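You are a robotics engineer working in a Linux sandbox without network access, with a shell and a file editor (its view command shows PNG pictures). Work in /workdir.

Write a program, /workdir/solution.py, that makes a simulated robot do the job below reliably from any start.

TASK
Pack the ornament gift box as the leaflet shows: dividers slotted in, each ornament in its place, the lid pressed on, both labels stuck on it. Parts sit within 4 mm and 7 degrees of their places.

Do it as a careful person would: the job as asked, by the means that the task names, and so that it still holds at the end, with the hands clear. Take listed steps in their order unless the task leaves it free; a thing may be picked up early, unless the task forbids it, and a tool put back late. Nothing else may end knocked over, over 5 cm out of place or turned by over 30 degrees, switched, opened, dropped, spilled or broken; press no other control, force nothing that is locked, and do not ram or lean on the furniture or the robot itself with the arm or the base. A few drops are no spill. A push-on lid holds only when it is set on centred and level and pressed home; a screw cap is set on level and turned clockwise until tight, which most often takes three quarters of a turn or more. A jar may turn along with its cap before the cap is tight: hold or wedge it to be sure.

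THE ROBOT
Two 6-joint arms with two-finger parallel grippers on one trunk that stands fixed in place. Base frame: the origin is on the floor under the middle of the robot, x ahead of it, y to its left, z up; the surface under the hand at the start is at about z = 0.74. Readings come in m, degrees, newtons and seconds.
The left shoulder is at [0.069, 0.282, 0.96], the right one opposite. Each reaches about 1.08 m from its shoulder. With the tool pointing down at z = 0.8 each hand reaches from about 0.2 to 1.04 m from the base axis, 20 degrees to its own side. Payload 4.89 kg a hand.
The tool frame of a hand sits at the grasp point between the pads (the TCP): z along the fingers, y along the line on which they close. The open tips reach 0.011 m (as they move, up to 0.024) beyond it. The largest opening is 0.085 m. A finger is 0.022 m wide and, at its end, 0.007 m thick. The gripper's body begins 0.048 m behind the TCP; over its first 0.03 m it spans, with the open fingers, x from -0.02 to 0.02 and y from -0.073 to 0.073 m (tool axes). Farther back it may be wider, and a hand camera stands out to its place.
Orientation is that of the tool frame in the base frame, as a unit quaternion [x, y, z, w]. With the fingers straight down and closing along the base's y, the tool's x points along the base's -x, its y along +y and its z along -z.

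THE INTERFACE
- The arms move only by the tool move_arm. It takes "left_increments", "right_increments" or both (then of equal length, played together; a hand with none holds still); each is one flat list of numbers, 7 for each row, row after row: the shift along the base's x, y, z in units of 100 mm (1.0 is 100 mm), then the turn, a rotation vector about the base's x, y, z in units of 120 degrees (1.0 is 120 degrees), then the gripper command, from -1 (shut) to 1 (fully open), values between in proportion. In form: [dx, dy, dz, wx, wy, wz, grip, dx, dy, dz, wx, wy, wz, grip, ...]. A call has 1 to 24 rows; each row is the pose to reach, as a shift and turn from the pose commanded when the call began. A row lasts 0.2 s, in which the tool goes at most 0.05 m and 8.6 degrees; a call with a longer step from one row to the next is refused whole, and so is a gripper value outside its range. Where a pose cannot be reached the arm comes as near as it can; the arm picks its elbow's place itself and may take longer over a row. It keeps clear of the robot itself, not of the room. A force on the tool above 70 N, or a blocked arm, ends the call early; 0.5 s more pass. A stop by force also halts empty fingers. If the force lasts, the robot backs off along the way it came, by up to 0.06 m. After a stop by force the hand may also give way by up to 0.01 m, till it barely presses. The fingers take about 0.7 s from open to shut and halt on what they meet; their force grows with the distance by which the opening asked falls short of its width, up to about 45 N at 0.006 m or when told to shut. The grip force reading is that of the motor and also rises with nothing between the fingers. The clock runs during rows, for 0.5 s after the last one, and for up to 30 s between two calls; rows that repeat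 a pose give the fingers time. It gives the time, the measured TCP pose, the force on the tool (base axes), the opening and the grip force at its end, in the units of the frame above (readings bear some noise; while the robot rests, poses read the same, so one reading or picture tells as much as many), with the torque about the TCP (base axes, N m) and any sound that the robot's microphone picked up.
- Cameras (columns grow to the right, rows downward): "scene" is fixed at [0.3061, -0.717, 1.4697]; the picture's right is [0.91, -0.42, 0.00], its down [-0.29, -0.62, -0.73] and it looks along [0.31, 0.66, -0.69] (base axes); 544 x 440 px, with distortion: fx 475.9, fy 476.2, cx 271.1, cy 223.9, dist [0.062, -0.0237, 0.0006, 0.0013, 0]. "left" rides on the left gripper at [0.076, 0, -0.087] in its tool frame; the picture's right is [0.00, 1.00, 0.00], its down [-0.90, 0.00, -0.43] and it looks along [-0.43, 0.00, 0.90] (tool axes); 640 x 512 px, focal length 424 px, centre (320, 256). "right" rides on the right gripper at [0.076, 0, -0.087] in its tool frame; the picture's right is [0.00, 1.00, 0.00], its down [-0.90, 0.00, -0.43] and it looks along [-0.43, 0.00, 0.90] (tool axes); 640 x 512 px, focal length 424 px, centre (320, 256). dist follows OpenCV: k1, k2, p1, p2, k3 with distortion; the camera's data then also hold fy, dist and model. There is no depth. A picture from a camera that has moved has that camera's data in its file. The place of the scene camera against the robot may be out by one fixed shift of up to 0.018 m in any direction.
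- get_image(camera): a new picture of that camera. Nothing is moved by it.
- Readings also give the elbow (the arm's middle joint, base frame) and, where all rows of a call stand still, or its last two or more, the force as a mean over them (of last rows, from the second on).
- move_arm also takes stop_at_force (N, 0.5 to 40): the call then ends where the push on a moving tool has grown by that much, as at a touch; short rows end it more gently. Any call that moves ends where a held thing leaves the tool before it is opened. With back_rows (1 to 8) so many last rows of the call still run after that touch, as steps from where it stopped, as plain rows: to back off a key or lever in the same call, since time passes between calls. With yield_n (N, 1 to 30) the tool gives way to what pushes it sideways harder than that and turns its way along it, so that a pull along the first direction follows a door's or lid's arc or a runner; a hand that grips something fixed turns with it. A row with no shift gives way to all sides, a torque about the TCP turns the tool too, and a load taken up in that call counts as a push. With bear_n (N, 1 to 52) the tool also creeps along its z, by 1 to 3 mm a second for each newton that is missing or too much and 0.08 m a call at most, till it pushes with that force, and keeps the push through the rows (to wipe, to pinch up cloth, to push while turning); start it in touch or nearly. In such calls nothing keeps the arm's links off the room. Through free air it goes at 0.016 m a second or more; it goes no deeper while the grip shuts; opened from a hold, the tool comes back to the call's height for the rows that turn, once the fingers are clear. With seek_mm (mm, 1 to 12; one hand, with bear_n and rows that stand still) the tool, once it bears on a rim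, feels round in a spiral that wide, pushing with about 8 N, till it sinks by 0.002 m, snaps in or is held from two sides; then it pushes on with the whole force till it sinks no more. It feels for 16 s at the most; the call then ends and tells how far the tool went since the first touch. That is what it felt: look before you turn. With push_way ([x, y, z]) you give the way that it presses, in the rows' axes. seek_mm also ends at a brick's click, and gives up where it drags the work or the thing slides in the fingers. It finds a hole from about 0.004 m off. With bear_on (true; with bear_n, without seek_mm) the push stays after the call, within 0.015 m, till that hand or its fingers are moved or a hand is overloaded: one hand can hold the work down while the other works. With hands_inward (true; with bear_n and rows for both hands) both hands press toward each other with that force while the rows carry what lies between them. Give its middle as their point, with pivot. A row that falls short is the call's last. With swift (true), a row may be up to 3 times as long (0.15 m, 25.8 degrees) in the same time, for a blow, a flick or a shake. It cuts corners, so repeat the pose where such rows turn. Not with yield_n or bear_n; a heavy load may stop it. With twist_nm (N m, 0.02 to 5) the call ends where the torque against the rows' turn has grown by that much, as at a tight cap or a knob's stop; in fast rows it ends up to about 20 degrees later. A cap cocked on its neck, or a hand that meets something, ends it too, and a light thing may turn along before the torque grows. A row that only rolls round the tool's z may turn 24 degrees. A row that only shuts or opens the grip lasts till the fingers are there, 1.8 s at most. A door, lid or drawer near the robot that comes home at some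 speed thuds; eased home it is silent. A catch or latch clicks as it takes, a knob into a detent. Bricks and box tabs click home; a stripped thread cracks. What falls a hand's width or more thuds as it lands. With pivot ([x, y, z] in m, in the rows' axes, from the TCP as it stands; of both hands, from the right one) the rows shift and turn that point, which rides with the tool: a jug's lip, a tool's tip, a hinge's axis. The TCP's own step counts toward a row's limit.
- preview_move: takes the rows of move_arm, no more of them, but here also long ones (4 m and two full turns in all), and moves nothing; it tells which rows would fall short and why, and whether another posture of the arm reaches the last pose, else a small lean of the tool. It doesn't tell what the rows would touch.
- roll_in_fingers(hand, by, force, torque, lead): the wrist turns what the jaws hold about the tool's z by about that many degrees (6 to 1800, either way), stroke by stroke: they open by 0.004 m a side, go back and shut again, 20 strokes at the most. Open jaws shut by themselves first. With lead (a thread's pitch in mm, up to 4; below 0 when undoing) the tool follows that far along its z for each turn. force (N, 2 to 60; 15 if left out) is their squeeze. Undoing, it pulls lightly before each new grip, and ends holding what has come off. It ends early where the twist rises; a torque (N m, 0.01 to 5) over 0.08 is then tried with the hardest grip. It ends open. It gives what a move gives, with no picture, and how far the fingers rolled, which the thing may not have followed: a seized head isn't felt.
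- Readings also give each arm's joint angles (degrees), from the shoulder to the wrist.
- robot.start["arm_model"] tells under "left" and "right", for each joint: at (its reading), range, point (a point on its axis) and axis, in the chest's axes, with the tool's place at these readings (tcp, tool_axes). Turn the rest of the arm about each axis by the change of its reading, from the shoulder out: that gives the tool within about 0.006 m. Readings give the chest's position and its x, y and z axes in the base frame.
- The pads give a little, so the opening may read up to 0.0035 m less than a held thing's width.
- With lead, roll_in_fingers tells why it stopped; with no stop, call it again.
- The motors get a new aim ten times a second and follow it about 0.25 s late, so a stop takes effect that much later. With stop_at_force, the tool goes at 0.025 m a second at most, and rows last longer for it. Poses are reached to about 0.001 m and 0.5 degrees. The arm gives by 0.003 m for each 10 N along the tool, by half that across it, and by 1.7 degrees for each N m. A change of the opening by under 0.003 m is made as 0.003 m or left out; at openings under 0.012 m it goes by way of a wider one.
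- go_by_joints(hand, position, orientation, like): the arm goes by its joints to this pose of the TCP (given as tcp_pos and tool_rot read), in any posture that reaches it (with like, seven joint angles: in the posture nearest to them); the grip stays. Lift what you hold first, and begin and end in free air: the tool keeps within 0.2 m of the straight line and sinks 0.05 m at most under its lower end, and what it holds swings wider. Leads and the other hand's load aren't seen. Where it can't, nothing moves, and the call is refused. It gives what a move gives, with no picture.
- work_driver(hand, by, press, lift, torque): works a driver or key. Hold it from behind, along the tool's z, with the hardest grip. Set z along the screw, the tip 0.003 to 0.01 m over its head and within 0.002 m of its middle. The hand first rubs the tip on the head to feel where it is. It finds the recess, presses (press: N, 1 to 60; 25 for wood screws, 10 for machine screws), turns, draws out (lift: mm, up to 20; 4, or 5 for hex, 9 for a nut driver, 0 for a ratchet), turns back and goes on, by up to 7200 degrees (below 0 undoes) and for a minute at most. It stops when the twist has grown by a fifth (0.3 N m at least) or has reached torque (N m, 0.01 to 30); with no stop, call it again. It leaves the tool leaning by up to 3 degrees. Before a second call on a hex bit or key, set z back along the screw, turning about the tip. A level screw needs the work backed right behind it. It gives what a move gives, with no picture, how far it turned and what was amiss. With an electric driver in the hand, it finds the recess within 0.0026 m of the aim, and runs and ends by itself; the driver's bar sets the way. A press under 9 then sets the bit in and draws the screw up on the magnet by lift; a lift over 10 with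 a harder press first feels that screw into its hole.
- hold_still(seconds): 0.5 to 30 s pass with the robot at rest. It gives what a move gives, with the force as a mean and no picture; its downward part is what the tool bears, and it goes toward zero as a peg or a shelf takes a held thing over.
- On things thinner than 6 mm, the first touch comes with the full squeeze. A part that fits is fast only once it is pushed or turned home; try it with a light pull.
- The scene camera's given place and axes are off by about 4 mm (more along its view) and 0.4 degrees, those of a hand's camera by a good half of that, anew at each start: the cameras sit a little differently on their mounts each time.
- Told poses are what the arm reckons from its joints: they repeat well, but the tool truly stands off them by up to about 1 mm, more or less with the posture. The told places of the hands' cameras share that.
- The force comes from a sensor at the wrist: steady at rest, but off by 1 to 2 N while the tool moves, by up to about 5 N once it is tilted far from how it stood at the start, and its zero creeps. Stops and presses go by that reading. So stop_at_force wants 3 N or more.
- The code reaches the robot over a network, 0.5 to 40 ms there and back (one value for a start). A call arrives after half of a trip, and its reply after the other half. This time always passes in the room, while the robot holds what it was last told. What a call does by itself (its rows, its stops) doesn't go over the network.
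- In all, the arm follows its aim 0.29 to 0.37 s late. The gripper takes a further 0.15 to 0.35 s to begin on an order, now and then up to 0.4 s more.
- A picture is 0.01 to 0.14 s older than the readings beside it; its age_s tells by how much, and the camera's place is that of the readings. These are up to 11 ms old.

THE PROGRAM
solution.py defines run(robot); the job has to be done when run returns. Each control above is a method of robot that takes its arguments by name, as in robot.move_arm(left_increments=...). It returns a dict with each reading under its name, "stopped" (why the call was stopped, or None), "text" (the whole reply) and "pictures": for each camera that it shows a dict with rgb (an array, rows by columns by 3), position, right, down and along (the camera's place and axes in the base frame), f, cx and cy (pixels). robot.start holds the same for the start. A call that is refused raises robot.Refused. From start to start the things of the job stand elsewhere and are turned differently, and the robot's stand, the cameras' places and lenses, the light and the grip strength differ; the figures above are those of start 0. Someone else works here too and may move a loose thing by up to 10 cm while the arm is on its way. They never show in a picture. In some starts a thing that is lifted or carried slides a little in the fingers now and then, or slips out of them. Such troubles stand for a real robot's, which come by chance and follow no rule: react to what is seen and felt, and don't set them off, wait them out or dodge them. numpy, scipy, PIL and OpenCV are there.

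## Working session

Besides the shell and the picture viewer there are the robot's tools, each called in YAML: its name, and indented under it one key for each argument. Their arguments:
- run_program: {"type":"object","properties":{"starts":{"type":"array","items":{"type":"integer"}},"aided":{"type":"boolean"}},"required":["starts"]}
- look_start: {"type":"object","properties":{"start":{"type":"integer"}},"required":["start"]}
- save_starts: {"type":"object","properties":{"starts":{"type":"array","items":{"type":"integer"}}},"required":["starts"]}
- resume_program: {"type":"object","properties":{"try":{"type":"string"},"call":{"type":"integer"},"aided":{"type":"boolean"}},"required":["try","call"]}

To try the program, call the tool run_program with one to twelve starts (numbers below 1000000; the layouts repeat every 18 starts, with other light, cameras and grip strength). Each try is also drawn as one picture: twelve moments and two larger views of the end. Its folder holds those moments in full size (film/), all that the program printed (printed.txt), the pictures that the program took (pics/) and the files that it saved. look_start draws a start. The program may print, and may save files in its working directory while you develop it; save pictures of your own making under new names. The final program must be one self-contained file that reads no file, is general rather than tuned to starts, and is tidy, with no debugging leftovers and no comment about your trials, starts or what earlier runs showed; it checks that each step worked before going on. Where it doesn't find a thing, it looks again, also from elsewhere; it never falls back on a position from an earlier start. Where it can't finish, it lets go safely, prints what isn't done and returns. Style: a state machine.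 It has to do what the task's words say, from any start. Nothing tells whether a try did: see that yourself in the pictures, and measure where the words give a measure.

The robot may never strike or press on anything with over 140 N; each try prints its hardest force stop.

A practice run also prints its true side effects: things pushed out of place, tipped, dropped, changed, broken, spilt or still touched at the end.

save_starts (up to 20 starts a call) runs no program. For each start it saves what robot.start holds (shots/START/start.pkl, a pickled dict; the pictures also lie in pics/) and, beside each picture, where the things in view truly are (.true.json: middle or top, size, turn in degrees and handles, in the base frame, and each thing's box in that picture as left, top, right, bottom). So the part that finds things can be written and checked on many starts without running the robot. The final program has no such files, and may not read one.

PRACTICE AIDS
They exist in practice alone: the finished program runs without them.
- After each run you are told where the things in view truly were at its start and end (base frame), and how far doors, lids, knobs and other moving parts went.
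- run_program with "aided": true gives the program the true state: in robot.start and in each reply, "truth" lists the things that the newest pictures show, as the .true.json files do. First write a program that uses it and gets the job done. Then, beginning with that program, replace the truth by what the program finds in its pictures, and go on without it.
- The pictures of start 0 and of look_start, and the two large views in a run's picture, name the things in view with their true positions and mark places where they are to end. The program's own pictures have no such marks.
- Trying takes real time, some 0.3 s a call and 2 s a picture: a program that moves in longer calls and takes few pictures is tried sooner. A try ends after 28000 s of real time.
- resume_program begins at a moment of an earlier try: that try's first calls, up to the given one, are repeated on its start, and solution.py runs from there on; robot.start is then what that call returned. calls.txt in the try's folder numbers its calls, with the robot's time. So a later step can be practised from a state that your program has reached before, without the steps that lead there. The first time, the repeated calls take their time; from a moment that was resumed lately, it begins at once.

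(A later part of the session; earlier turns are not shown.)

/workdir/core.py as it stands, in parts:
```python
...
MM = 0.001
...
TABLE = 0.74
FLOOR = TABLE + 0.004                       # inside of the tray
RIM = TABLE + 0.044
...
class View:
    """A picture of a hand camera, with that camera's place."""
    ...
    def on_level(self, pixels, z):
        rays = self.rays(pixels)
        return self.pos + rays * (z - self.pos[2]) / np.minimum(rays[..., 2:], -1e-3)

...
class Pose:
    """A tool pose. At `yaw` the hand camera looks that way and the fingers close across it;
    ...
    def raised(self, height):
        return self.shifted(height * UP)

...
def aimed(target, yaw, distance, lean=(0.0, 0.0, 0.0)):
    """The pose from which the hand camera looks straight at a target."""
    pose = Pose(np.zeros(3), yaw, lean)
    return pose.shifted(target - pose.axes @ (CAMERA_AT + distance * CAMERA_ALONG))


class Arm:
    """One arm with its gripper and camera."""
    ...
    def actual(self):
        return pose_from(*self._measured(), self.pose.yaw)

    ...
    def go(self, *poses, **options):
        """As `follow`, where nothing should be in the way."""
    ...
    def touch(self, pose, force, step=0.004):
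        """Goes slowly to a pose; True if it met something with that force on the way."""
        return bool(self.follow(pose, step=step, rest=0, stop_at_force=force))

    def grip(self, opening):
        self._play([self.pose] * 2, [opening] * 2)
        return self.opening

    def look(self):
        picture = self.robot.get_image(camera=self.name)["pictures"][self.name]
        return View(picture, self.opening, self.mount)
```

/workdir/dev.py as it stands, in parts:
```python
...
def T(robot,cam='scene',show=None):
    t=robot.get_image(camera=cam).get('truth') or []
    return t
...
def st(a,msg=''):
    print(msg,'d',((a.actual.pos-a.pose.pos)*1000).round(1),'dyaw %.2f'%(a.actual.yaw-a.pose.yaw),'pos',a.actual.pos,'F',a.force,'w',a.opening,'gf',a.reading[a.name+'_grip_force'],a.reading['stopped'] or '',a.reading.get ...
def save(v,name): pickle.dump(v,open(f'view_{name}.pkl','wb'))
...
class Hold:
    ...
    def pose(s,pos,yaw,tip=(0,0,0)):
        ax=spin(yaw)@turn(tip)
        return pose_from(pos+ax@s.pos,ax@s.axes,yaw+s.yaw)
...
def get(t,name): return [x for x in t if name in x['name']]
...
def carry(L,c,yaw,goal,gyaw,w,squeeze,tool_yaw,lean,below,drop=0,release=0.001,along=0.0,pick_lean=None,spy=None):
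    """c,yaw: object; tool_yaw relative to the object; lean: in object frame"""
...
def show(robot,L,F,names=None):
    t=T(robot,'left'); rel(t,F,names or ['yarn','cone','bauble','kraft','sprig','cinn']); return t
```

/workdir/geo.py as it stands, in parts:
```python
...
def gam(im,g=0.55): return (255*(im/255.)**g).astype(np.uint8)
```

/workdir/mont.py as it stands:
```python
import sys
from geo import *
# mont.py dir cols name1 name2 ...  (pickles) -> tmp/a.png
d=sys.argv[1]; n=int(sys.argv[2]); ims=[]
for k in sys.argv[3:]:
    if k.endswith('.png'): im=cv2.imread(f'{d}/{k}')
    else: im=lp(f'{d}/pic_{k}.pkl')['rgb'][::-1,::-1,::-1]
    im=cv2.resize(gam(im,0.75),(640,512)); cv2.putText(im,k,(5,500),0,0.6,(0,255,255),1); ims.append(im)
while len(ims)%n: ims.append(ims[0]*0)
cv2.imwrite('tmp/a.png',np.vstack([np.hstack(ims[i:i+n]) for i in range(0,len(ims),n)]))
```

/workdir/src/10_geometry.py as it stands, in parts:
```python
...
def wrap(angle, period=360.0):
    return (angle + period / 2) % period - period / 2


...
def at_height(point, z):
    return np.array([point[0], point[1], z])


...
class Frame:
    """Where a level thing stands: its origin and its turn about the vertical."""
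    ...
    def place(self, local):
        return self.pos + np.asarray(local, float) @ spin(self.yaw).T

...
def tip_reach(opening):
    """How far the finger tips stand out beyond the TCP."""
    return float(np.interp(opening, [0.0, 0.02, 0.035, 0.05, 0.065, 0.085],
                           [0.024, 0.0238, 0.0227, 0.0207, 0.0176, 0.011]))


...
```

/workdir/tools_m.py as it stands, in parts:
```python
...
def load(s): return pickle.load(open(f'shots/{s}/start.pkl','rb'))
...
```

run_program:
  starts: [0]

```text
start 0: the program ran to its end; ended at 298 s after 192 calls; force stops 0; side effects: none; picture: runs/020_start0/film.png
truly, at the start (base frame, m): large kraft tray middle [0.674, -0.017, 0.762], turned -93.0 degrees; long divider middle [0.795, -0.017, 0.764], turned -89.0 degrees; short divider middle [0.829, -0.016, 0.764], turned -89.0 degrees; short divider middle [0.863, -0.015, 0.764], turned -89.0 degrees; red bauble middle [0.613, 0.172, 0.764], turned 70.0 degrees; red bauble middle [0.479, 0.311, 0.76], turned 46.0 degrees; gold bauble middle [0.717, 0.26, 0.764], turned -2.0 degrees; gold bauble middle [0.827, 0.187, 0.764], turned -169.0 degrees; red yarn ball middle [0.83, 0.093, 0.756], turned 101.0 degrees; red yarn ball middle [0.407, 0.286, 0.756], turned -175.0 degrees; gilded pine cone middle [0.731, 0.325, 0.759], turned -180.0 degrees; gilded pine cone middle [0.732, 0.205, 0.759], turned 0.0 degrees; berry sprig middle [0.717, 0.413, 0.757], turned 57.0 degrees; cinnamon bundle middle [0.845, 0.329, 0.756], turned -90.0 degrees; berry sprig middle [0.509, 0.053, 0.754], turned 179.0 degrees; cinnamon bundle middle [1.006, 0.342, 0.752], turned -86.0 degrees
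truly, at the end (base frame, m): large kraft tray middle [0.674, -0.017, 0.762], turned -93.0 degrees; long divider middle [0.795, -0.017, 0.764], turned -89.0 degrees; short divider middle [0.829, -0.016, 0.764], turned -89.0 degrees; short divider middle [0.863, -0.015, 0.764], turned -89.0 degrees; red bauble middle [0.614, 0.172, 0.764], turned 70.0 degrees; red bauble middle [0.479, 0.311, 0.76], turned 46.0 degrees; gold bauble middle [0.717, 0.26, 0.764], turned -2.0 degrees; gold bauble middle [0.828, 0.187, 0.764], turned -169.0 degrees; red yarn ball middle [0.405, 0.284, 0.756], turned -168.0 degrees; gilded pine cone middle [0.732, 0.325, 0.76], turned -180.0 degrees; gilded pine cone middle [0.731, 0.199, 0.76], turned -25.0 degrees; berry sprig middle [0.717, 0.413, 0.757], turned 57.0 degrees; cinnamon bundle middle [0.845, 0.329, 0.756], turned -90.0 degrees; berry sprig middle [0.505, 0.047, 0.754], turned 175.0 degrees; cinnamon bundle middle [1.006, 0.342, 0.752], turned -86.0 degrees; striped price label middle [0.473, -0.164, 0.78], turned 19.0 degrees
sprig [(3, 27.5, 5.1, np.float64(-0.0)), (8, 26.7, 6.9, np.float64(0.8)), (12, 26.7, 5.2, np.float64(0.2)), (15, 24.4, 12.6, np.float64(0.1)), (17, 27.5, 7.4, np.float64(0.0)), (19, 24.4, 18.4, np.float64(0.0)), (21, 24.9, 10.8, np.float64(0.0)), (23, 22.3, 4.2, np.float64(-0.0)), (25, 20.3, 6.8, np.float64(0.2)), (27, 21.5, 7.5, np.float64(0.0))]
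sprig -0.055 [(8, 24.1, 10.2, np.float64(0.0))]
sprig -0.04 [(8, 28.7, 7.9, np.float64(0.0))]
sprig 0.04 [(8, 27.5, 4.4, np.float64(0.5))]
sprig 0.055 [(8, 8.1, 0.0, np.float64(0.2))]
cone [(5, 29.6, 17.1, np.float64(0.1)), (14, 29.6, 17.5, np.float64(0.5)), (17, 29.6, 16.9, np.float64(0.6)), (20, 24.1, 7.2, np.float64(3.1)), (23, 10.4, 0.9, np.float64(0.5)), (26, 8.7, 0.1, np.float64(0.6))]
cone -0.026 [(8, 8.1, 0.1, np.float64(-0.0))]
cone -0.02 [(8, 8.4, 0.0, np.float64(0.2))]
cone 0.015 [(8, 33.6, 22.6, np.float64(-0.0))]
cone 0.022 [(8, 27.3, 18.0, np.float64(0.1))]
yarn [(5, 28.4, 3.3, np.float64(0.3)), (14, 30.4, 1.7, np.float64(0.0)), (18, 29.6, 2.0, np.float64(0.1)), (21, 25.5, 3.5, np.float64(0.3)), (24, 21.5, 4.8, np.float64(0.3)), (27, 9.6, 1.8, np.float64(0.3))]
cinn [(5, 28.1, 22.4, np.float64(-0.2)), (11, 26.7, 16.9, np.float64(2.0)), (14, 23.2, 16.9, np.float64(1.3)), (17, 19.7, 17.0, np.float64(1.6)), (20, 17.1, 9.3, np.float64(1.2))]
```

```bash
cd /workdir && cat >> dev.py <<'EOF'
def push(L,F,x,y0,y1,tipz,opening=0.0):
    """pushing face goes from y0 to y1 (mm, tray frame)"""
    s=np.sign(y1-y0); off=-0.013*s if opening==0 else s*opening/2
    def P(y): 
        pos=at_height(F.place([x*MM,y*MM+off,0]),FLOOR+tipz*MM+tip_reach(opening)); return Pose(pos,L.pose.yaw+wrap(F.yaw-L.pose.yaw,180))
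    L.go(P(y0).at_height(0.86),opening=opening); L.grip(opening); L.go(P(y0),step=0.015); st(L,'push0'); L.go(P(y1),step=0.001); st(L,'push1')
    L.go(P(y1-s*1.0),P(y1-s*1.0).at_height(0.86),step=0.015)
EOF
cat > solution.py <<'EOF'
import sys; sys.path.insert(0,'/workdir')
from dev import *
import dev
def run(robot):
    L,R=Arm(robot,'left'),Arm(robot,'right')
    dev.st=lambda a,m:print(m,a.opening,a.reading['left_grip_force'],a.force,(1000*(a.actual.pos-a.pose.pos)).round(1)) if m in('down','push0') else None
    F=Frame(np.array([0.6778,-0.0143,RIM]),-93.1)
    t0=pickle.load(open('/workdir/tmp/t0.pkl','rb'))
    P=lambda x,y,h: at_height(F.place([x*MM,y*MM,0]),FLOOR+h*MM)
    for s,x in zip((1,-1),get(t0,'cone')[::-1]):
        carry(L,np.array(x['centre']),x['yaw']-90,P(83.7*s,32*s,15),F.yaw+90-90*s,0.0296,0.003,0,(0,0,0),0.005,along=-0.004,release=0.002)
        show(robot,L,F,['cone'])
        push(L,F,79.7*s,49.5*s,39.3*s,3)
        show(robot,L,F,['cone'])
    x=get(t0,'cinn')[0]
    carry(L,np.array(x['centre']),x['yaw'],P(0,49.5,12),F.yaw,0.028,0.003,0,(0,0,0),0.005,release=0.002)
    show(robot,L,F,['cinn'])
    push(L,F,0,33,47.5,3)
    show(robot,L,F,['cinn'])
    x=get(t0,'sprig')[1]
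    carry(L,np.array(x['centre']),x['yaw']-90,P(0,29.5,14),F.yaw,0.0265,0.0035,0,(0,0,0),0.0,drop=0.003,release=0.001)
    show(robot,L,F,['cinn','sprig'])
    push(L,F,0,44,34.9,17.5,opening=0.075)
    show(robot,L,F,['cinn','sprig','kraft'])
EOF
```

```text
(no output)
```

resume_program:
  try: "010_start0"
  call: 57
  aided: true

```text
start 0: the program ran to its end; ended at 214 s after 69 calls; force stops 0; side effects: none; picture: runs/021_start0/film.png
truly, at the start (base frame, m): large kraft tray middle [0.674, -0.017, 0.762], turned -93.0 degrees; long divider middle [0.795, -0.017, 0.764], turned -89.0 degrees; short divider middle [0.829, -0.016, 0.764], turned -89.0 degrees; short divider middle [0.863, -0.015, 0.764], turned -89.0 degrees; red bauble middle [0.613, 0.172, 0.764], turned 70.0 degrees; red bauble middle [0.479, 0.311, 0.76], turned 46.0 degrees; gold bauble middle [0.717, 0.26, 0.764], turned -2.0 degrees; gold bauble middle [0.827, 0.187, 0.764], turned -169.0 degrees; red yarn ball middle [0.83, 0.093, 0.756], turned 101.0 degrees; red yarn ball middle [0.407, 0.286, 0.756], turned -175.0 degrees; gilded pine cone middle [0.731, 0.325, 0.759], turned -180.0 degrees; gilded pine cone middle [0.732, 0.205, 0.759], turned 0.0 degrees; berry sprig middle [0.717, 0.413, 0.757], turned 57.0 degrees; cinnamon bundle middle [0.845, 0.329, 0.756], turned -90.0 degrees; berry sprig middle [0.509, 0.053, 0.754], turned 179.0 degrees; cinnamon bundle middle [1.006, 0.342, 0.752], turned -86.0 degrees
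truly, at the end (base frame, m): large kraft tray middle [0.679, -0.014, 0.762], turned -93.0 degrees; long divider middle [0.679, -0.014, 0.762], turned -93.0 degrees; short divider middle [0.676, -0.072, 0.762], turned 176.0 degrees; short divider middle [0.683, 0.043, 0.762], turned 177.0 degrees; red bauble middle [0.613, 0.172, 0.764], turned 70.0 degrees; gold bauble middle [0.827, 0.187, 0.764], turned -169.0 degrees; red yarn ball middle [0.83, 0.093, 0.756], turned 101.0 degrees; red yarn ball middle [0.407, 0.286, 0.756], turned -175.0 degrees; gilded pine cone middle [0.666, 0.071, 0.76], turned 178.0 degrees; gilded pine cone middle [0.701, -0.099, 0.76], turned -4.0 degrees; cinnamon bundle middle [0.742, -0.018, 0.756], turned -93.0 degrees; berry sprig middle [0.697, -0.014, 0.759], turned -3.0 degrees; cinnamon bundle middle [1.006, 0.342, 0.752], turned -86.0 degrees; striped price label middle [0.473, -0.164, 0.78], turned 19.0 degrees; plain caution label middle [0.494, -0.224, 0.78], turned 19.0 degrees; clear rosette lid middle [0.672, -0.35, 0.766], turned -94.0 degrees
down 0.0296 17.0 [-0.2 -0.5  0.5] [-0.1  0.   0. ]
   gilded pine cone       83.2   30.7 z 0.759 yaw   90.1 tilt 90
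push0 0.0 36.3 [-0.1 -0.1  0.1] [-0.1 -0.1 -0.2]
   gilded pine cone       83.4   25.7 z 0.759 yaw   89.1 tilt 90
down 0.0296 16.2 [ 0.5 -0.7  0.4] [ 0.1 -0.   0. ]
   gilded pine cone      -83.7  -32.4 z 0.759 yaw  -89.9 tilt 90
   gilded pine cone       83.4   25.7 z 0.759 yaw   89.1 tilt 90
push0 0.0 36.1 [-0.3 -0.5  0.5] [ 0.1  0.  -0.6]
   gilded pine cone      -84.1  -25.4 z 0.759 yaw  -88.9 tilt 90
   gilded pine cone       83.4   25.7 z 0.759 yaw   89.1 tilt 90
down 0.0281 17.7 [ 0.  -0.6  0.1] [-0.1 -0.3  0.2]
   cinnamon bundle        -0.0   50.3 z 0.756 yaw    0.1 tilt 0
push0 0.0 36.0 [ 0.  -0.3  0.3] [-0.4 -0.1  0.1]
   cinnamon bundle         0.4   60.3 z 0.756 yaw    0.1 tilt 0
down 0.0252 9.5 [ 0.1 -0.7  0.1] [-0.2 -0.5 -0.4]
   cinnamon bundle         0.2   64.3 z 0.756 yaw    0.1 tilt 0
   berry sprig            -0.9   30.2 z 0.854 yaw   90.1 tilt 0
push0 0.0748 0.0 [-0.2 -0.9  0.3] [-0.1  0.2 -0.1]
   large kraft tray       -0.4    1.2 z 0.762 yaw    0.1 tilt 0
   cinnamon bundle         0.2   64.3 z 0.756 yaw    0.1 tilt 0
   berry sprig            -1.3   19.2 z 0.759 yaw   90.1 tilt 75
```

```bash
cd /workdir
tail -1 runs/018_start0/calls.txt; cat > solution.py <<'EOF'
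import sys; sys.path.insert(0,'/workdir')
from dev import *
import dev
def run(robot):
    L,R=Arm(robot,'left'),Arm(robot,'right')
    L.asked=0.05
    L.go(L.pose.at_height(0.95),Pose(np.array([0.5,0.3,1.0]),L.pose.yaw))
    R.go(Pose(np.array([0.62,-0.35,0.95]),-4))
    v=R.look(); save(v,'lid0'); x=get(T(robot,'right'),'lid')[0]; print(x)
    c=np.array(x['centre']); LF=Frame(at_height(c,TABLE),x['yaw'])
    for loc in ((0.06,0,0),(0,0,0)):
        R.go(Pose(at_height(LF.place(loc),0.83),-4),opening=0); R.touch(R.pose.at_height(0.77),3,step=0.002); print(loc,'tip z',R.actual.pos[2]-0.024,R.force); R.go(R.pose.at_height(0.83))
    top=0.776
    R.go(Pose(at_height(c,0.83),-4),opening=0.06)
    R.touch(R.pose.at_height(0.77),3,step=0.002); print('open tip z',R.actual.pos[2]-tip_reach(0.06))
    R.go(R.pose.raised(0.005))
    for o in (0.045,0.04,0.036,0.032,0.028,0.024):
        R.grip(o); st(R,'o %s'%o)
        if R.reading['right_grip_force']>25: break
    save(R.look(),'lid1')
    R.go(R.pose.raised(0.06),step=0.01); st(R,'lifted'); save(R.look(),'lid2'); print(get(T(robot,'right'),'lid'))
EOF
```

```text
190 329.3 s get_image
```

resume_program:
  try: "018_start0"
  call: 190
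  aided: true

```text
start 0: the program crashed; ended at 334 s after 4 calls; force stops 0; side effects: none; picture: runs/022_start0/film.png
truly, at the start (base frame, m): large kraft tray middle [0.674, -0.017, 0.762], turned -93.0 degrees; long divider middle [0.795, -0.017, 0.764], turned -89.0 degrees; short divider middle [0.829, -0.016, 0.764], turned -89.0 degrees; short divider middle [0.863, -0.015, 0.764], turned -89.0 degrees; red bauble middle [0.613, 0.172, 0.764], turned 70.0 degrees; red bauble middle [0.479, 0.311, 0.76], turned 46.0 degrees; gold bauble middle [0.717, 0.26, 0.764], turned -2.0 degrees; gold bauble middle [0.827, 0.187, 0.764], turned -169.0 degrees; red yarn ball middle [0.83, 0.093, 0.756], turned 101.0 degrees; red yarn ball middle [0.407, 0.286, 0.756], turned -175.0 degrees; gilded pine cone middle [0.731, 0.325, 0.759], turned -180.0 degrees; gilded pine cone middle [0.732, 0.205, 0.759], turned 0.0 degrees; berry sprig middle [0.717, 0.413, 0.757], turned 57.0 degrees; cinnamon bundle middle [0.845, 0.329, 0.756], turned -90.0 degrees; berry sprig middle [0.509, 0.053, 0.754], turned 179.0 degrees; cinnamon bundle middle [1.006, 0.342, 0.752], turned -86.0 degrees
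truly, at the end (base frame, m): large kraft tray middle [0.678, -0.015, 0.762], turned -93.0 degrees; long divider middle [0.678, -0.015, 0.762], turned -93.0 degrees; short divider middle [0.675, -0.072, 0.762], turned 177.0 degrees; short divider middle [0.681, 0.042, 0.762], turned 177.0 degrees; red bauble middle [0.734, -0.101, 0.764], turned 71.0 degrees; red bauble middle [0.622, 0.073, 0.764], turned 46.0 degrees; gold bauble middle [0.743, 0.067, 0.764], turned -2.0 degrees; gold bauble middle [0.613, -0.094, 0.764], turned -169.0 degrees; red yarn ball middle [0.654, -0.105, 0.761], turned 156.0 degrees; red yarn ball middle [0.709, 0.068, 0.76], turned -175.0 degrees; gilded pine cone middle [0.658, 0.07, 0.76], turned 178.0 degrees; berry sprig middle [0.696, -0.015, 0.758], turned -3.0 degrees; cinnamon bundle middle [0.733, -0.018, 0.756], turned -93.0 degrees; berry sprig middle [0.661, -0.013, 0.758], turned 177.0 degrees; striped price label middle [0.473, -0.164, 0.78], turned 19.0 degrees; plain caution label middle [0.494, -0.224, 0.78], turned 19.0 degrees
Traceback (most recent call last):
  File "solution.py", line 9, in run
    v=R.look(); save(v,'lid0'); x=get(T(robot,'right'),'lid')[0]; print(x)
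                                  ~~~~~~~~~~~~~~~~~~~~~~~~~~~^^^
IndexError: list index out of range
```

```bash
cd /workdir && python3 mont.py runs/022_start0/pics 2 $(cd runs/022_start0/pics; ls *right.png | tail -5 | sed -n '1p;3p;4p')
```

```text
(no output)
```

View /workdir/tmp/a.png

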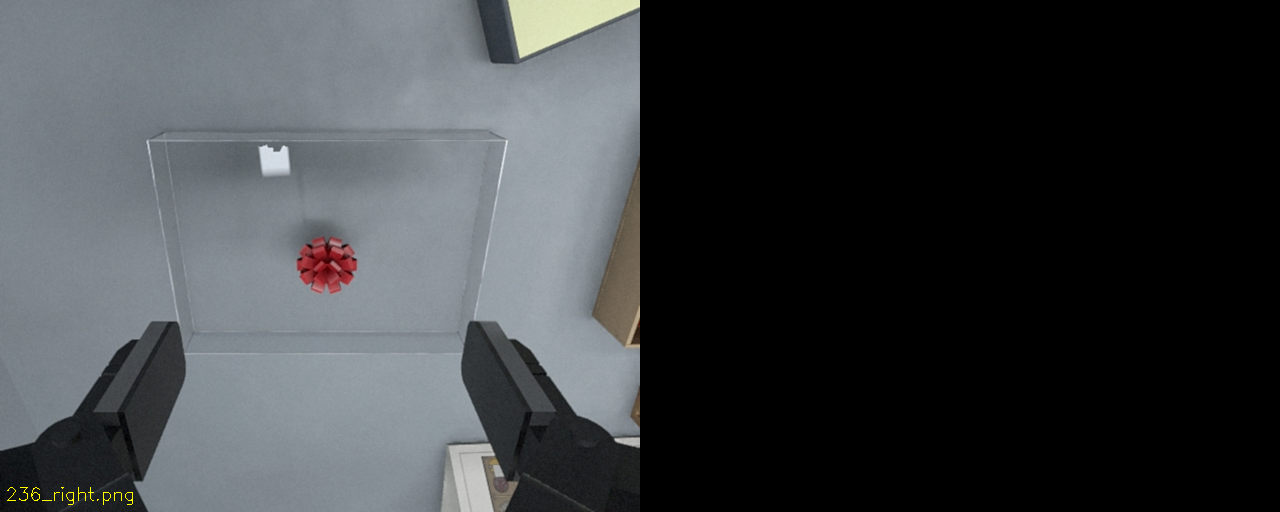

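```bash
cd /workdir && sed -i "s/x=get(T(robot,'right'),'lid')\[0\]; print(x)/x=dict(centre=[0.672,-0.35,0.766],yaw=-94)/" solution.py
```

```text
(no output)
```

resume_program:
  try: "018_start0"
  call: 190
  aided: true

```text
start 0: the program ran to its end; ended at 366 s after 22 calls; force stops 0; side effects: none; picture: runs/023_start0/film.png
truly, at the start (base frame, m): large kraft tray middle [0.674, -0.017, 0.762], turned -93.0 degrees; long divider middle [0.795, -0.017, 0.764], turned -89.0 degrees; short divider middle [0.829, -0.016, 0.764], turned -89.0 degrees; short divider middle [0.863, -0.015, 0.764], turned -89.0 degrees; red bauble middle [0.613, 0.172, 0.764], turned 70.0 degrees; red bauble middle [0.479, 0.311, 0.76], turned 46.0 degrees; gold bauble middle [0.717, 0.26, 0.764], turned -2.0 degrees; gold bauble middle [0.827, 0.187, 0.764], turned -169.0 degrees; red yarn ball middle [0.83, 0.093, 0.756], turned 101.0 degrees; red yarn ball middle [0.407, 0.286, 0.756], turned -175.0 degrees; gilded pine cone middle [0.731, 0.325, 0.759], turned -180.0 degrees; gilded pine cone middle [0.732, 0.205, 0.759], turned 0.0 degrees; berry sprig middle [0.717, 0.413, 0.757], turned 57.0 degrees; cinnamon bundle middle [0.845, 0.329, 0.756], turned -90.0 degrees; berry sprig middle [0.509, 0.053, 0.754], turned 179.0 degrees; cinnamon bundle middle [1.006, 0.342, 0.752], turned -86.0 degrees
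truly, at the end (base frame, m): large kraft tray middle [0.678, -0.015, 0.762], turned -93.0 degrees; long divider middle [0.678, -0.015, 0.762], turned -93.0 degrees; short divider middle [0.675, -0.072, 0.762], turned 177.0 degrees; short divider middle [0.681, 0.042, 0.762], turned 177.0 degrees; red bauble middle [0.734, -0.101, 0.764], turned 71.0 degrees; red bauble middle [0.622, 0.073, 0.764], turned 46.0 degrees; gold bauble middle [0.743, 0.067, 0.764], turned -2.0 degrees; gold bauble middle [0.613, -0.094, 0.764], turned -169.0 degrees; red yarn ball middle [0.654, -0.105, 0.761], turned 156.0 degrees; red yarn ball middle [0.709, 0.068, 0.76], turned -175.0 degrees; gilded pine cone middle [0.658, 0.07, 0.76], turned 178.0 degrees; berry sprig middle [0.696, -0.015, 0.758], turned -3.0 degrees; cinnamon bundle middle [0.733, -0.018, 0.756], turned -93.0 degrees; berry sprig middle [0.661, -0.013, 0.758], turned 177.0 degrees; cinnamon bundle middle [1.006, 0.342, 0.752], turned -86.0 degrees; striped price label middle [0.473, -0.164, 0.78], turned 19.0 degrees
(0.06, 0, 0) tip z 0.7704 [ 0.3 -0.6  0.4]
(0, 0, 0) tip z 0.7696999999999999 [-0.2 -0.8  0.1]
open tip z 0.7705666666666666
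o 0.045 d [ 0.2 -0.2  0.4] dyaw 0.00 pos [ 0.6731 -0.3499  0.7946] F [ 0.2 -1.  -0.9] w 0.0452 gf 0.1  
o 0.04 d [ 0.2 -0.2  0.4] dyaw 0.00 pos [ 0.6731 -0.3499  0.7946] F [-0.1 -1.1 -0.3] w 0.04 gf 0.1  
o 0.036 d [ 0.1 -0.2  0.4] dyaw 0.00 pos [ 0.673  -0.3499  0.7946] F [-0.1 -1.1 -0.3] w 0.036 gf 0.1  
o 0.032 d [ 0.2 -0.2  0.4] dyaw 0.00 pos [ 0.6731 -0.3499  0.7946] F [-0.3 -1.1 -0.5] w 0.0319 gf 0.1  
o 0.028 d [ 0.1 -0.2  0.4] dyaw 0.00 pos [ 0.673  -0.3499  0.7946] F [ 0.2 -1.4 -0.7] w 0.0281 gf 0.1  
o 0.024 d [ 0.1 -0.2  0.4] dyaw 0.00 pos [ 0.673  -0.3499  0.7946] F [-0.1 -1.3 -0.4] w 0.0241 gf 0.0  
lifted d [-0.1 -0.1  0.4] dyaw 0.00 pos [ 0.6728 -0.3498  0.8546] F [-0.3 -0.7 -0.3] w 0.0241 gf 0.0  
[]
```

```bash
cd /workdir && python3 mont.py runs/023_start0/pics 2 $(cd runs/023_start0/pics; ls *right.png | tail -3 | head -2)
```

```text
(no output)
```

View /workdir/tmp/a.png

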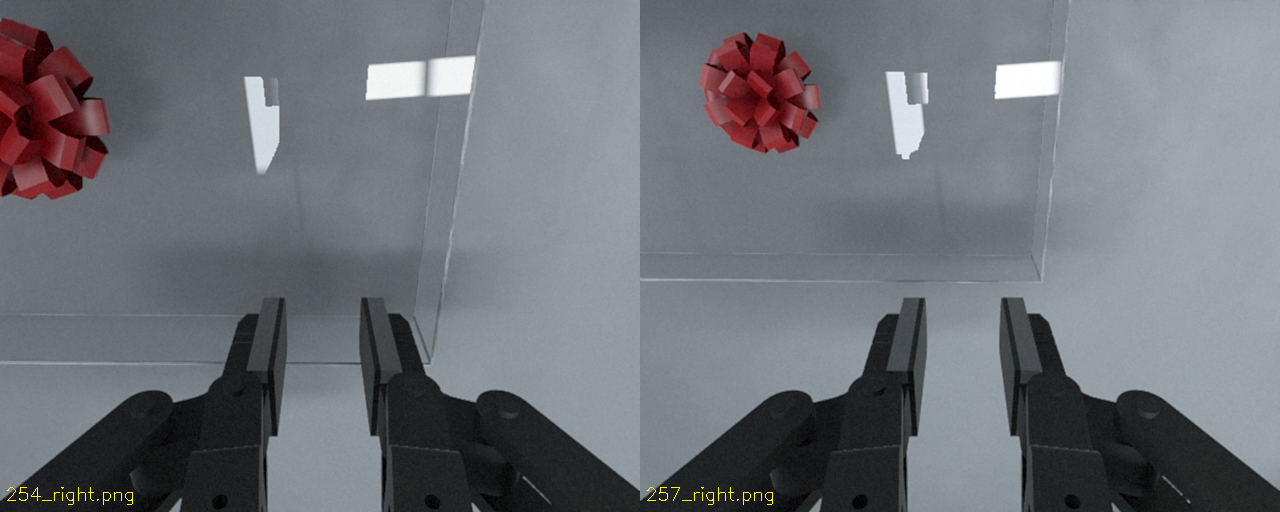

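```bash
cd /workdir && tail -1 runs/023_start0/calls.txt; cat >> dev.py <<'EOF'
def bow(v,z=0.78):
    m=((v.smooth[...,0]>1.8*v.smooth[...,1])&(v.smooth[...,0]>25)).astype(np.uint8); m=cv2.morphologyEx(m,cv2.MORPH_CLOSE,np.ones((7,7),np.uint8))
    cs=cv2.findContours(m,cv2.RETR_EXTERNAL,cv2.CHAIN_APPROX_NONE)[0]; c=max(cs,key=cv2.contourArea)[:,0]
    (x,y),r=cv2.minEnclosingCircle((v.on_level(c,z)[:,:2]*1000).astype(np.float32)); print('bow',x,y,r); return np.array([x*MM,y*MM,z])
EOF
cat > solution.py <<'EOF'
import sys; sys.path.insert(0,'/workdir')
from dev import *
import dev
def run(robot):
    L,R=Arm(robot,'left'),Arm(robot,'right')
    R.asked=0.085; R.mount=np.array([-0.87,-0.754,-7.79,-0.045,-0.016,0.01])
    c=bow(R.look())
    R.go(aimed(c,-4,0.3)); v=R.look(); save(v,'lid0'); c=bow(v)
    R.go(Pose(at_height(c,0.84),-4),opening=0); R.touch(R.pose.at_height(0.77),3,step=0.002); print('tip z',R.actual.pos[2]-0.024,R.force)
    R.go(Pose(at_height(c,0.84),-4)); R.grip(0.06); bow(R.look())
    R.go(R.pose.at_height(0.7725+0.0225))
    for o in (0.046,0.043,0.04,0.037,0.034,0.031,0.028,0.025):
        R.grip(o); st(R,'o %s'%o)
        if R.reading['right_grip_force']>25: break
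    save(R.look(),'lid1')
    R.go(R.pose.raised(0.06),step=0.01); st(R,'lifted'); save(R.look(),'lid2'); print(get(T(robot,'right'),'lid'))
    print(R.reading['right_wrist_torque'])
EOF
```

```text
212 366.2 s get_image
```

resume_program:
  try: "023_start0"
  call: 212
  aided: true

```text
start 0: the program ran to its end; ended at 388 s after 19 calls; force stops 0; side effects: gb lid is still touched; picture: runs/024_start0/film.png
truly, at the start (base frame, m): large kraft tray middle [0.674, -0.017, 0.762], turned -93.0 degrees; long divider middle [0.795, -0.017, 0.764], turned -89.0 degrees; short divider middle [0.829, -0.016, 0.764], turned -89.0 degrees; short divider middle [0.863, -0.015, 0.764], turned -89.0 degrees; red bauble middle [0.613, 0.172, 0.764], turned 70.0 degrees; red bauble middle [0.479, 0.311, 0.76], turned 46.0 degrees; gold bauble middle [0.717, 0.26, 0.764], turned -2.0 degrees; gold bauble middle [0.827, 0.187, 0.764], turned -169.0 degrees; red yarn ball middle [0.83, 0.093, 0.756], turned 101.0 degrees; red yarn ball middle [0.407, 0.286, 0.756], turned -175.0 degrees; gilded pine cone middle [0.731, 0.325, 0.759], turned -180.0 degrees; gilded pine cone middle [0.732, 0.205, 0.759], turned 0.0 degrees; berry sprig middle [0.717, 0.413, 0.757], turned 57.0 degrees; cinnamon bundle middle [0.845, 0.329, 0.756], turned -90.0 degrees; berry sprig middle [0.509, 0.053, 0.754], turned 179.0 degrees; cinnamon bundle middle [1.006, 0.342, 0.752], turned -86.0 degrees
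truly, at the end (base frame, m): large kraft tray middle [0.678, -0.015, 0.762], turned -93.0 degrees; long divider middle [0.678, -0.015, 0.762], turned -93.0 degrees; short divider middle [0.675, -0.072, 0.762], turned 177.0 degrees; short divider middle [0.681, 0.042, 0.762], turned 177.0 degrees; red bauble middle [0.734, -0.101, 0.764], turned 71.0 degrees; red bauble middle [0.622, 0.073, 0.764], turned 46.0 degrees; gold bauble middle [0.743, 0.067, 0.764], turned -2.0 degrees; gold bauble middle [0.613, -0.094, 0.764], turned -169.0 degrees; red yarn ball middle [0.654, -0.105, 0.761], turned 156.0 degrees; red yarn ball middle [0.709, 0.068, 0.76], turned -175.0 degrees; gilded pine cone middle [0.658, 0.07, 0.76], turned 178.0 degrees; berry sprig middle [0.696, -0.015, 0.758], turned -3.0 degrees; cinnamon bundle middle [0.733, -0.018, 0.756], turned -93.0 degrees; berry sprig middle [0.661, -0.013, 0.758], turned 177.0 degrees; cinnamon bundle middle [1.006, 0.342, 0.752], turned -86.0 degrees; clear rosette lid middle [0.602, -0.419, 0.826], turned -94.0 degrees
bow 601.6145629882812 -419.5826416015625 21.92885971069336
bow 602.0137329101562 -419.4036865234375 21.786741256713867
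tip z 0.7921 [ 0.3 -0.7  1.2]
bow 602.45654296875 -419.4201965332031 22.264293670654297
o 0.046 d [0.1 0.1 0. ] dyaw -0.24 pos [ 0.6021 -0.4193  0.795 ] F [ 0.5 -1.2 -0.2] w 0.0455 gf 0.1  
o 0.043 d [0.1 0.1 0. ] dyaw -0.24 pos [ 0.6021 -0.4193  0.795 ] F [ 0.2 -0.9  0. ] w 0.0429 gf 0.1  
o 0.04 d [0.1 0.1 0. ] dyaw -0.24 pos [ 0.6021 -0.4193  0.795 ] F [ 0.2 -0.7 -0.4] w 0.0397 gf 0.1  
o 0.037 d [0.1 0.1 0.1] dyaw -0.24 pos [ 0.6021 -0.4193  0.7951] F [ 0.3 -1.   0.1] w 0.0389 gf 6.0  
o 0.034 d [0.1 0.2 0.1] dyaw -0.24 pos [ 0.6021 -0.4192  0.7951] F [ 0.2 -0.5  1.3] w 0.0389 gf 23.8  
o 0.031 d [0.1 0.2 0.2] dyaw -0.24 pos [ 0.6021 -0.4192  0.7952] F [ 0.2 -0.7 -0.4] w 0.0389 gf 43.2  
lifted d [0.2 0.1 0.3] dyaw -0.24 pos [ 0.6022 -0.4193  0.8553] F [ 0.4 -0.3 -0.5] w 0.0389 gf 43.9  
[]
[0.04, 0.07, -0.01]
```

```bash
cd /workdir && python3 mont.py runs/024_start0/pics 2 $(cd runs/024_start0/pics; ls *right.png | tail -5 | head -4)
```

```text
(no output)
```

View /workdir/tmp/a.png

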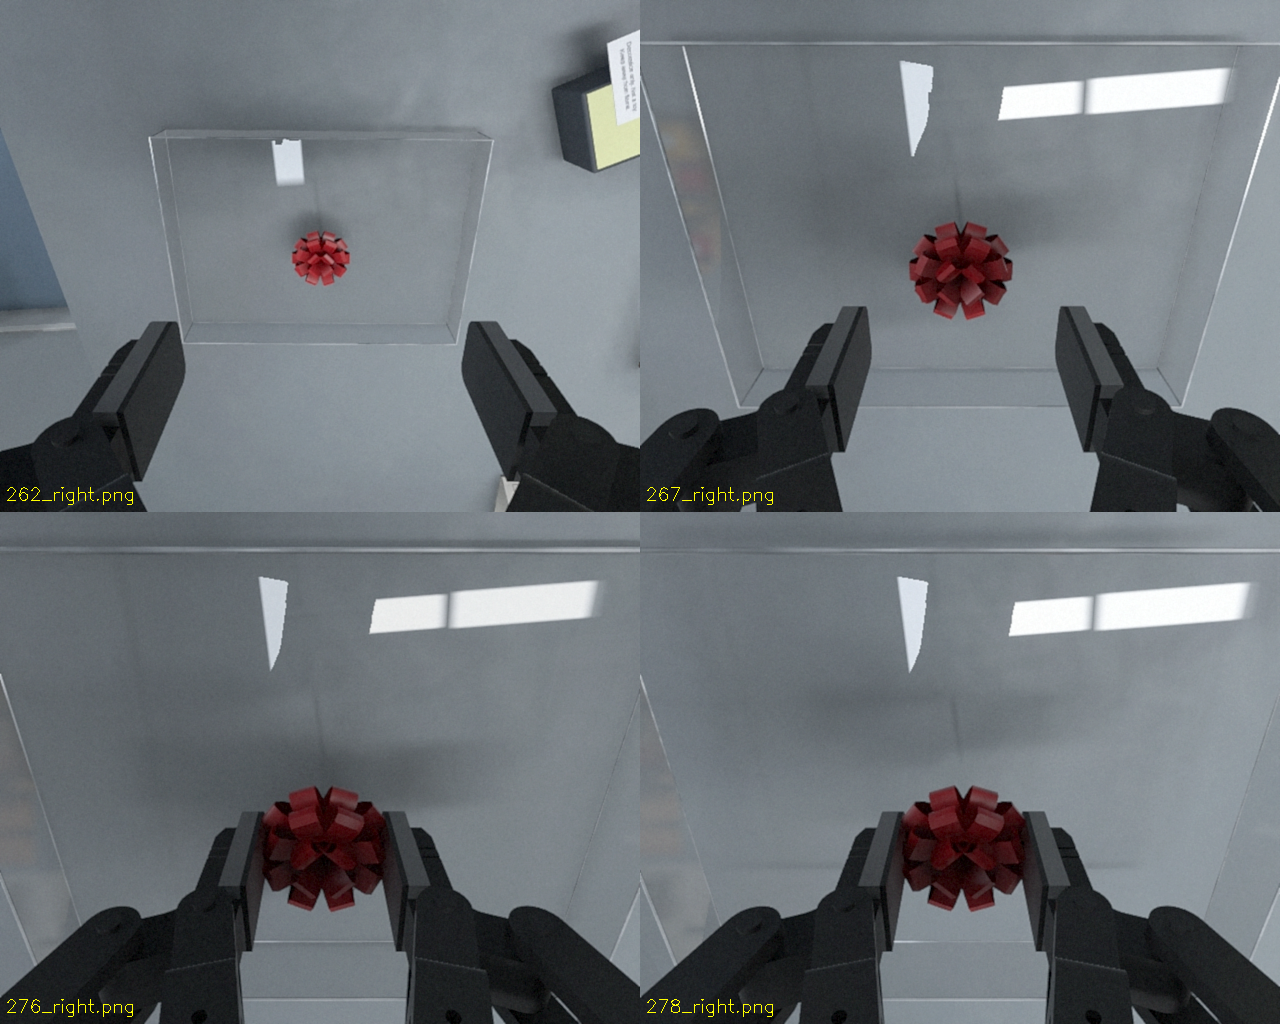

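```bash
cd /workdir
cat viz.py; cat > t_lid.py <<'EOF'
import pickle
from core import *
from geo import gam
M=pickle.load(open('mounts.pkl','rb'))
ims=[]
for s in range(9):
    d=pickle.load(open(f'runs/007_start{s}/pic_B1.pkl','rb'))
    v=View(d['P'],0.085,M[s,'right'])
    x=[x for x in d['truth'] if 'lid' in x['name']]
    print(s,v.pos.round(3),x)
    ims.append(gam(d['P']['rgb'][...,::-1],0.8))
cv2.imwrite('tmp/a.png',np.vstack([np.hstack(ims[i:i+3]) for i in range(0,9,3)]))
EOF
python3 t_lid.py
```

```text
from core import *
from geo import lp,gam
def overlay(v,O,f,measure=None,sc=1.5):
    measure=measure or measure_edges
    m=measure(v,O,f); e=misfit(v,O,f,m)
    im=np.clip(cv2.resize(gam(v.rgb[:,:,::-1],0.7)*(0.6+0.4*v.clear[...,None]),None,fx=sc,fy=sc,interpolation=cv2.INTER_CUBIC),0,255).astype(np.uint8)
    px,_,_,seen=O.in_view(v,f.pos,f.yaw)
    for p in px[seen]: cv2.circle(im,tuple(((p+.5)*sc-.5).round().astype(int)),1,(255,0,0),-1)
    for p,x in zip(m[1],e): cv2.circle(im,tuple(((p+.5)*sc-.5).round().astype(int)),1,(0,255,0) if abs(x)<.8 else (0,0,255),-1)
    return im
def sheet(ims,n,f='tmp/a.png'):
    ims=list(ims)
    while len(ims)%n: ims.append(ims[0]*0)
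    cv2.imwrite(f,np.vstack([np.hstack(ims[i:i+n]) for i in range(0,len(ims),n)]))
0 [ 0.645 -0.468  1.039] []
1 [ 0.772 -0.583  1.032] []
2 [ 0.635 -0.421  1.032] []
3 [ 0.664 -0.438  1.035] []
4 [ 0.872 -0.426  1.028] []
5 [ 0.704 -0.365  1.032] []
6 [ 0.815 -0.446  1.036] []
7 [ 0.662 -0.442  1.033] []
8 [ 0.765 -0.449  1.033] []
```

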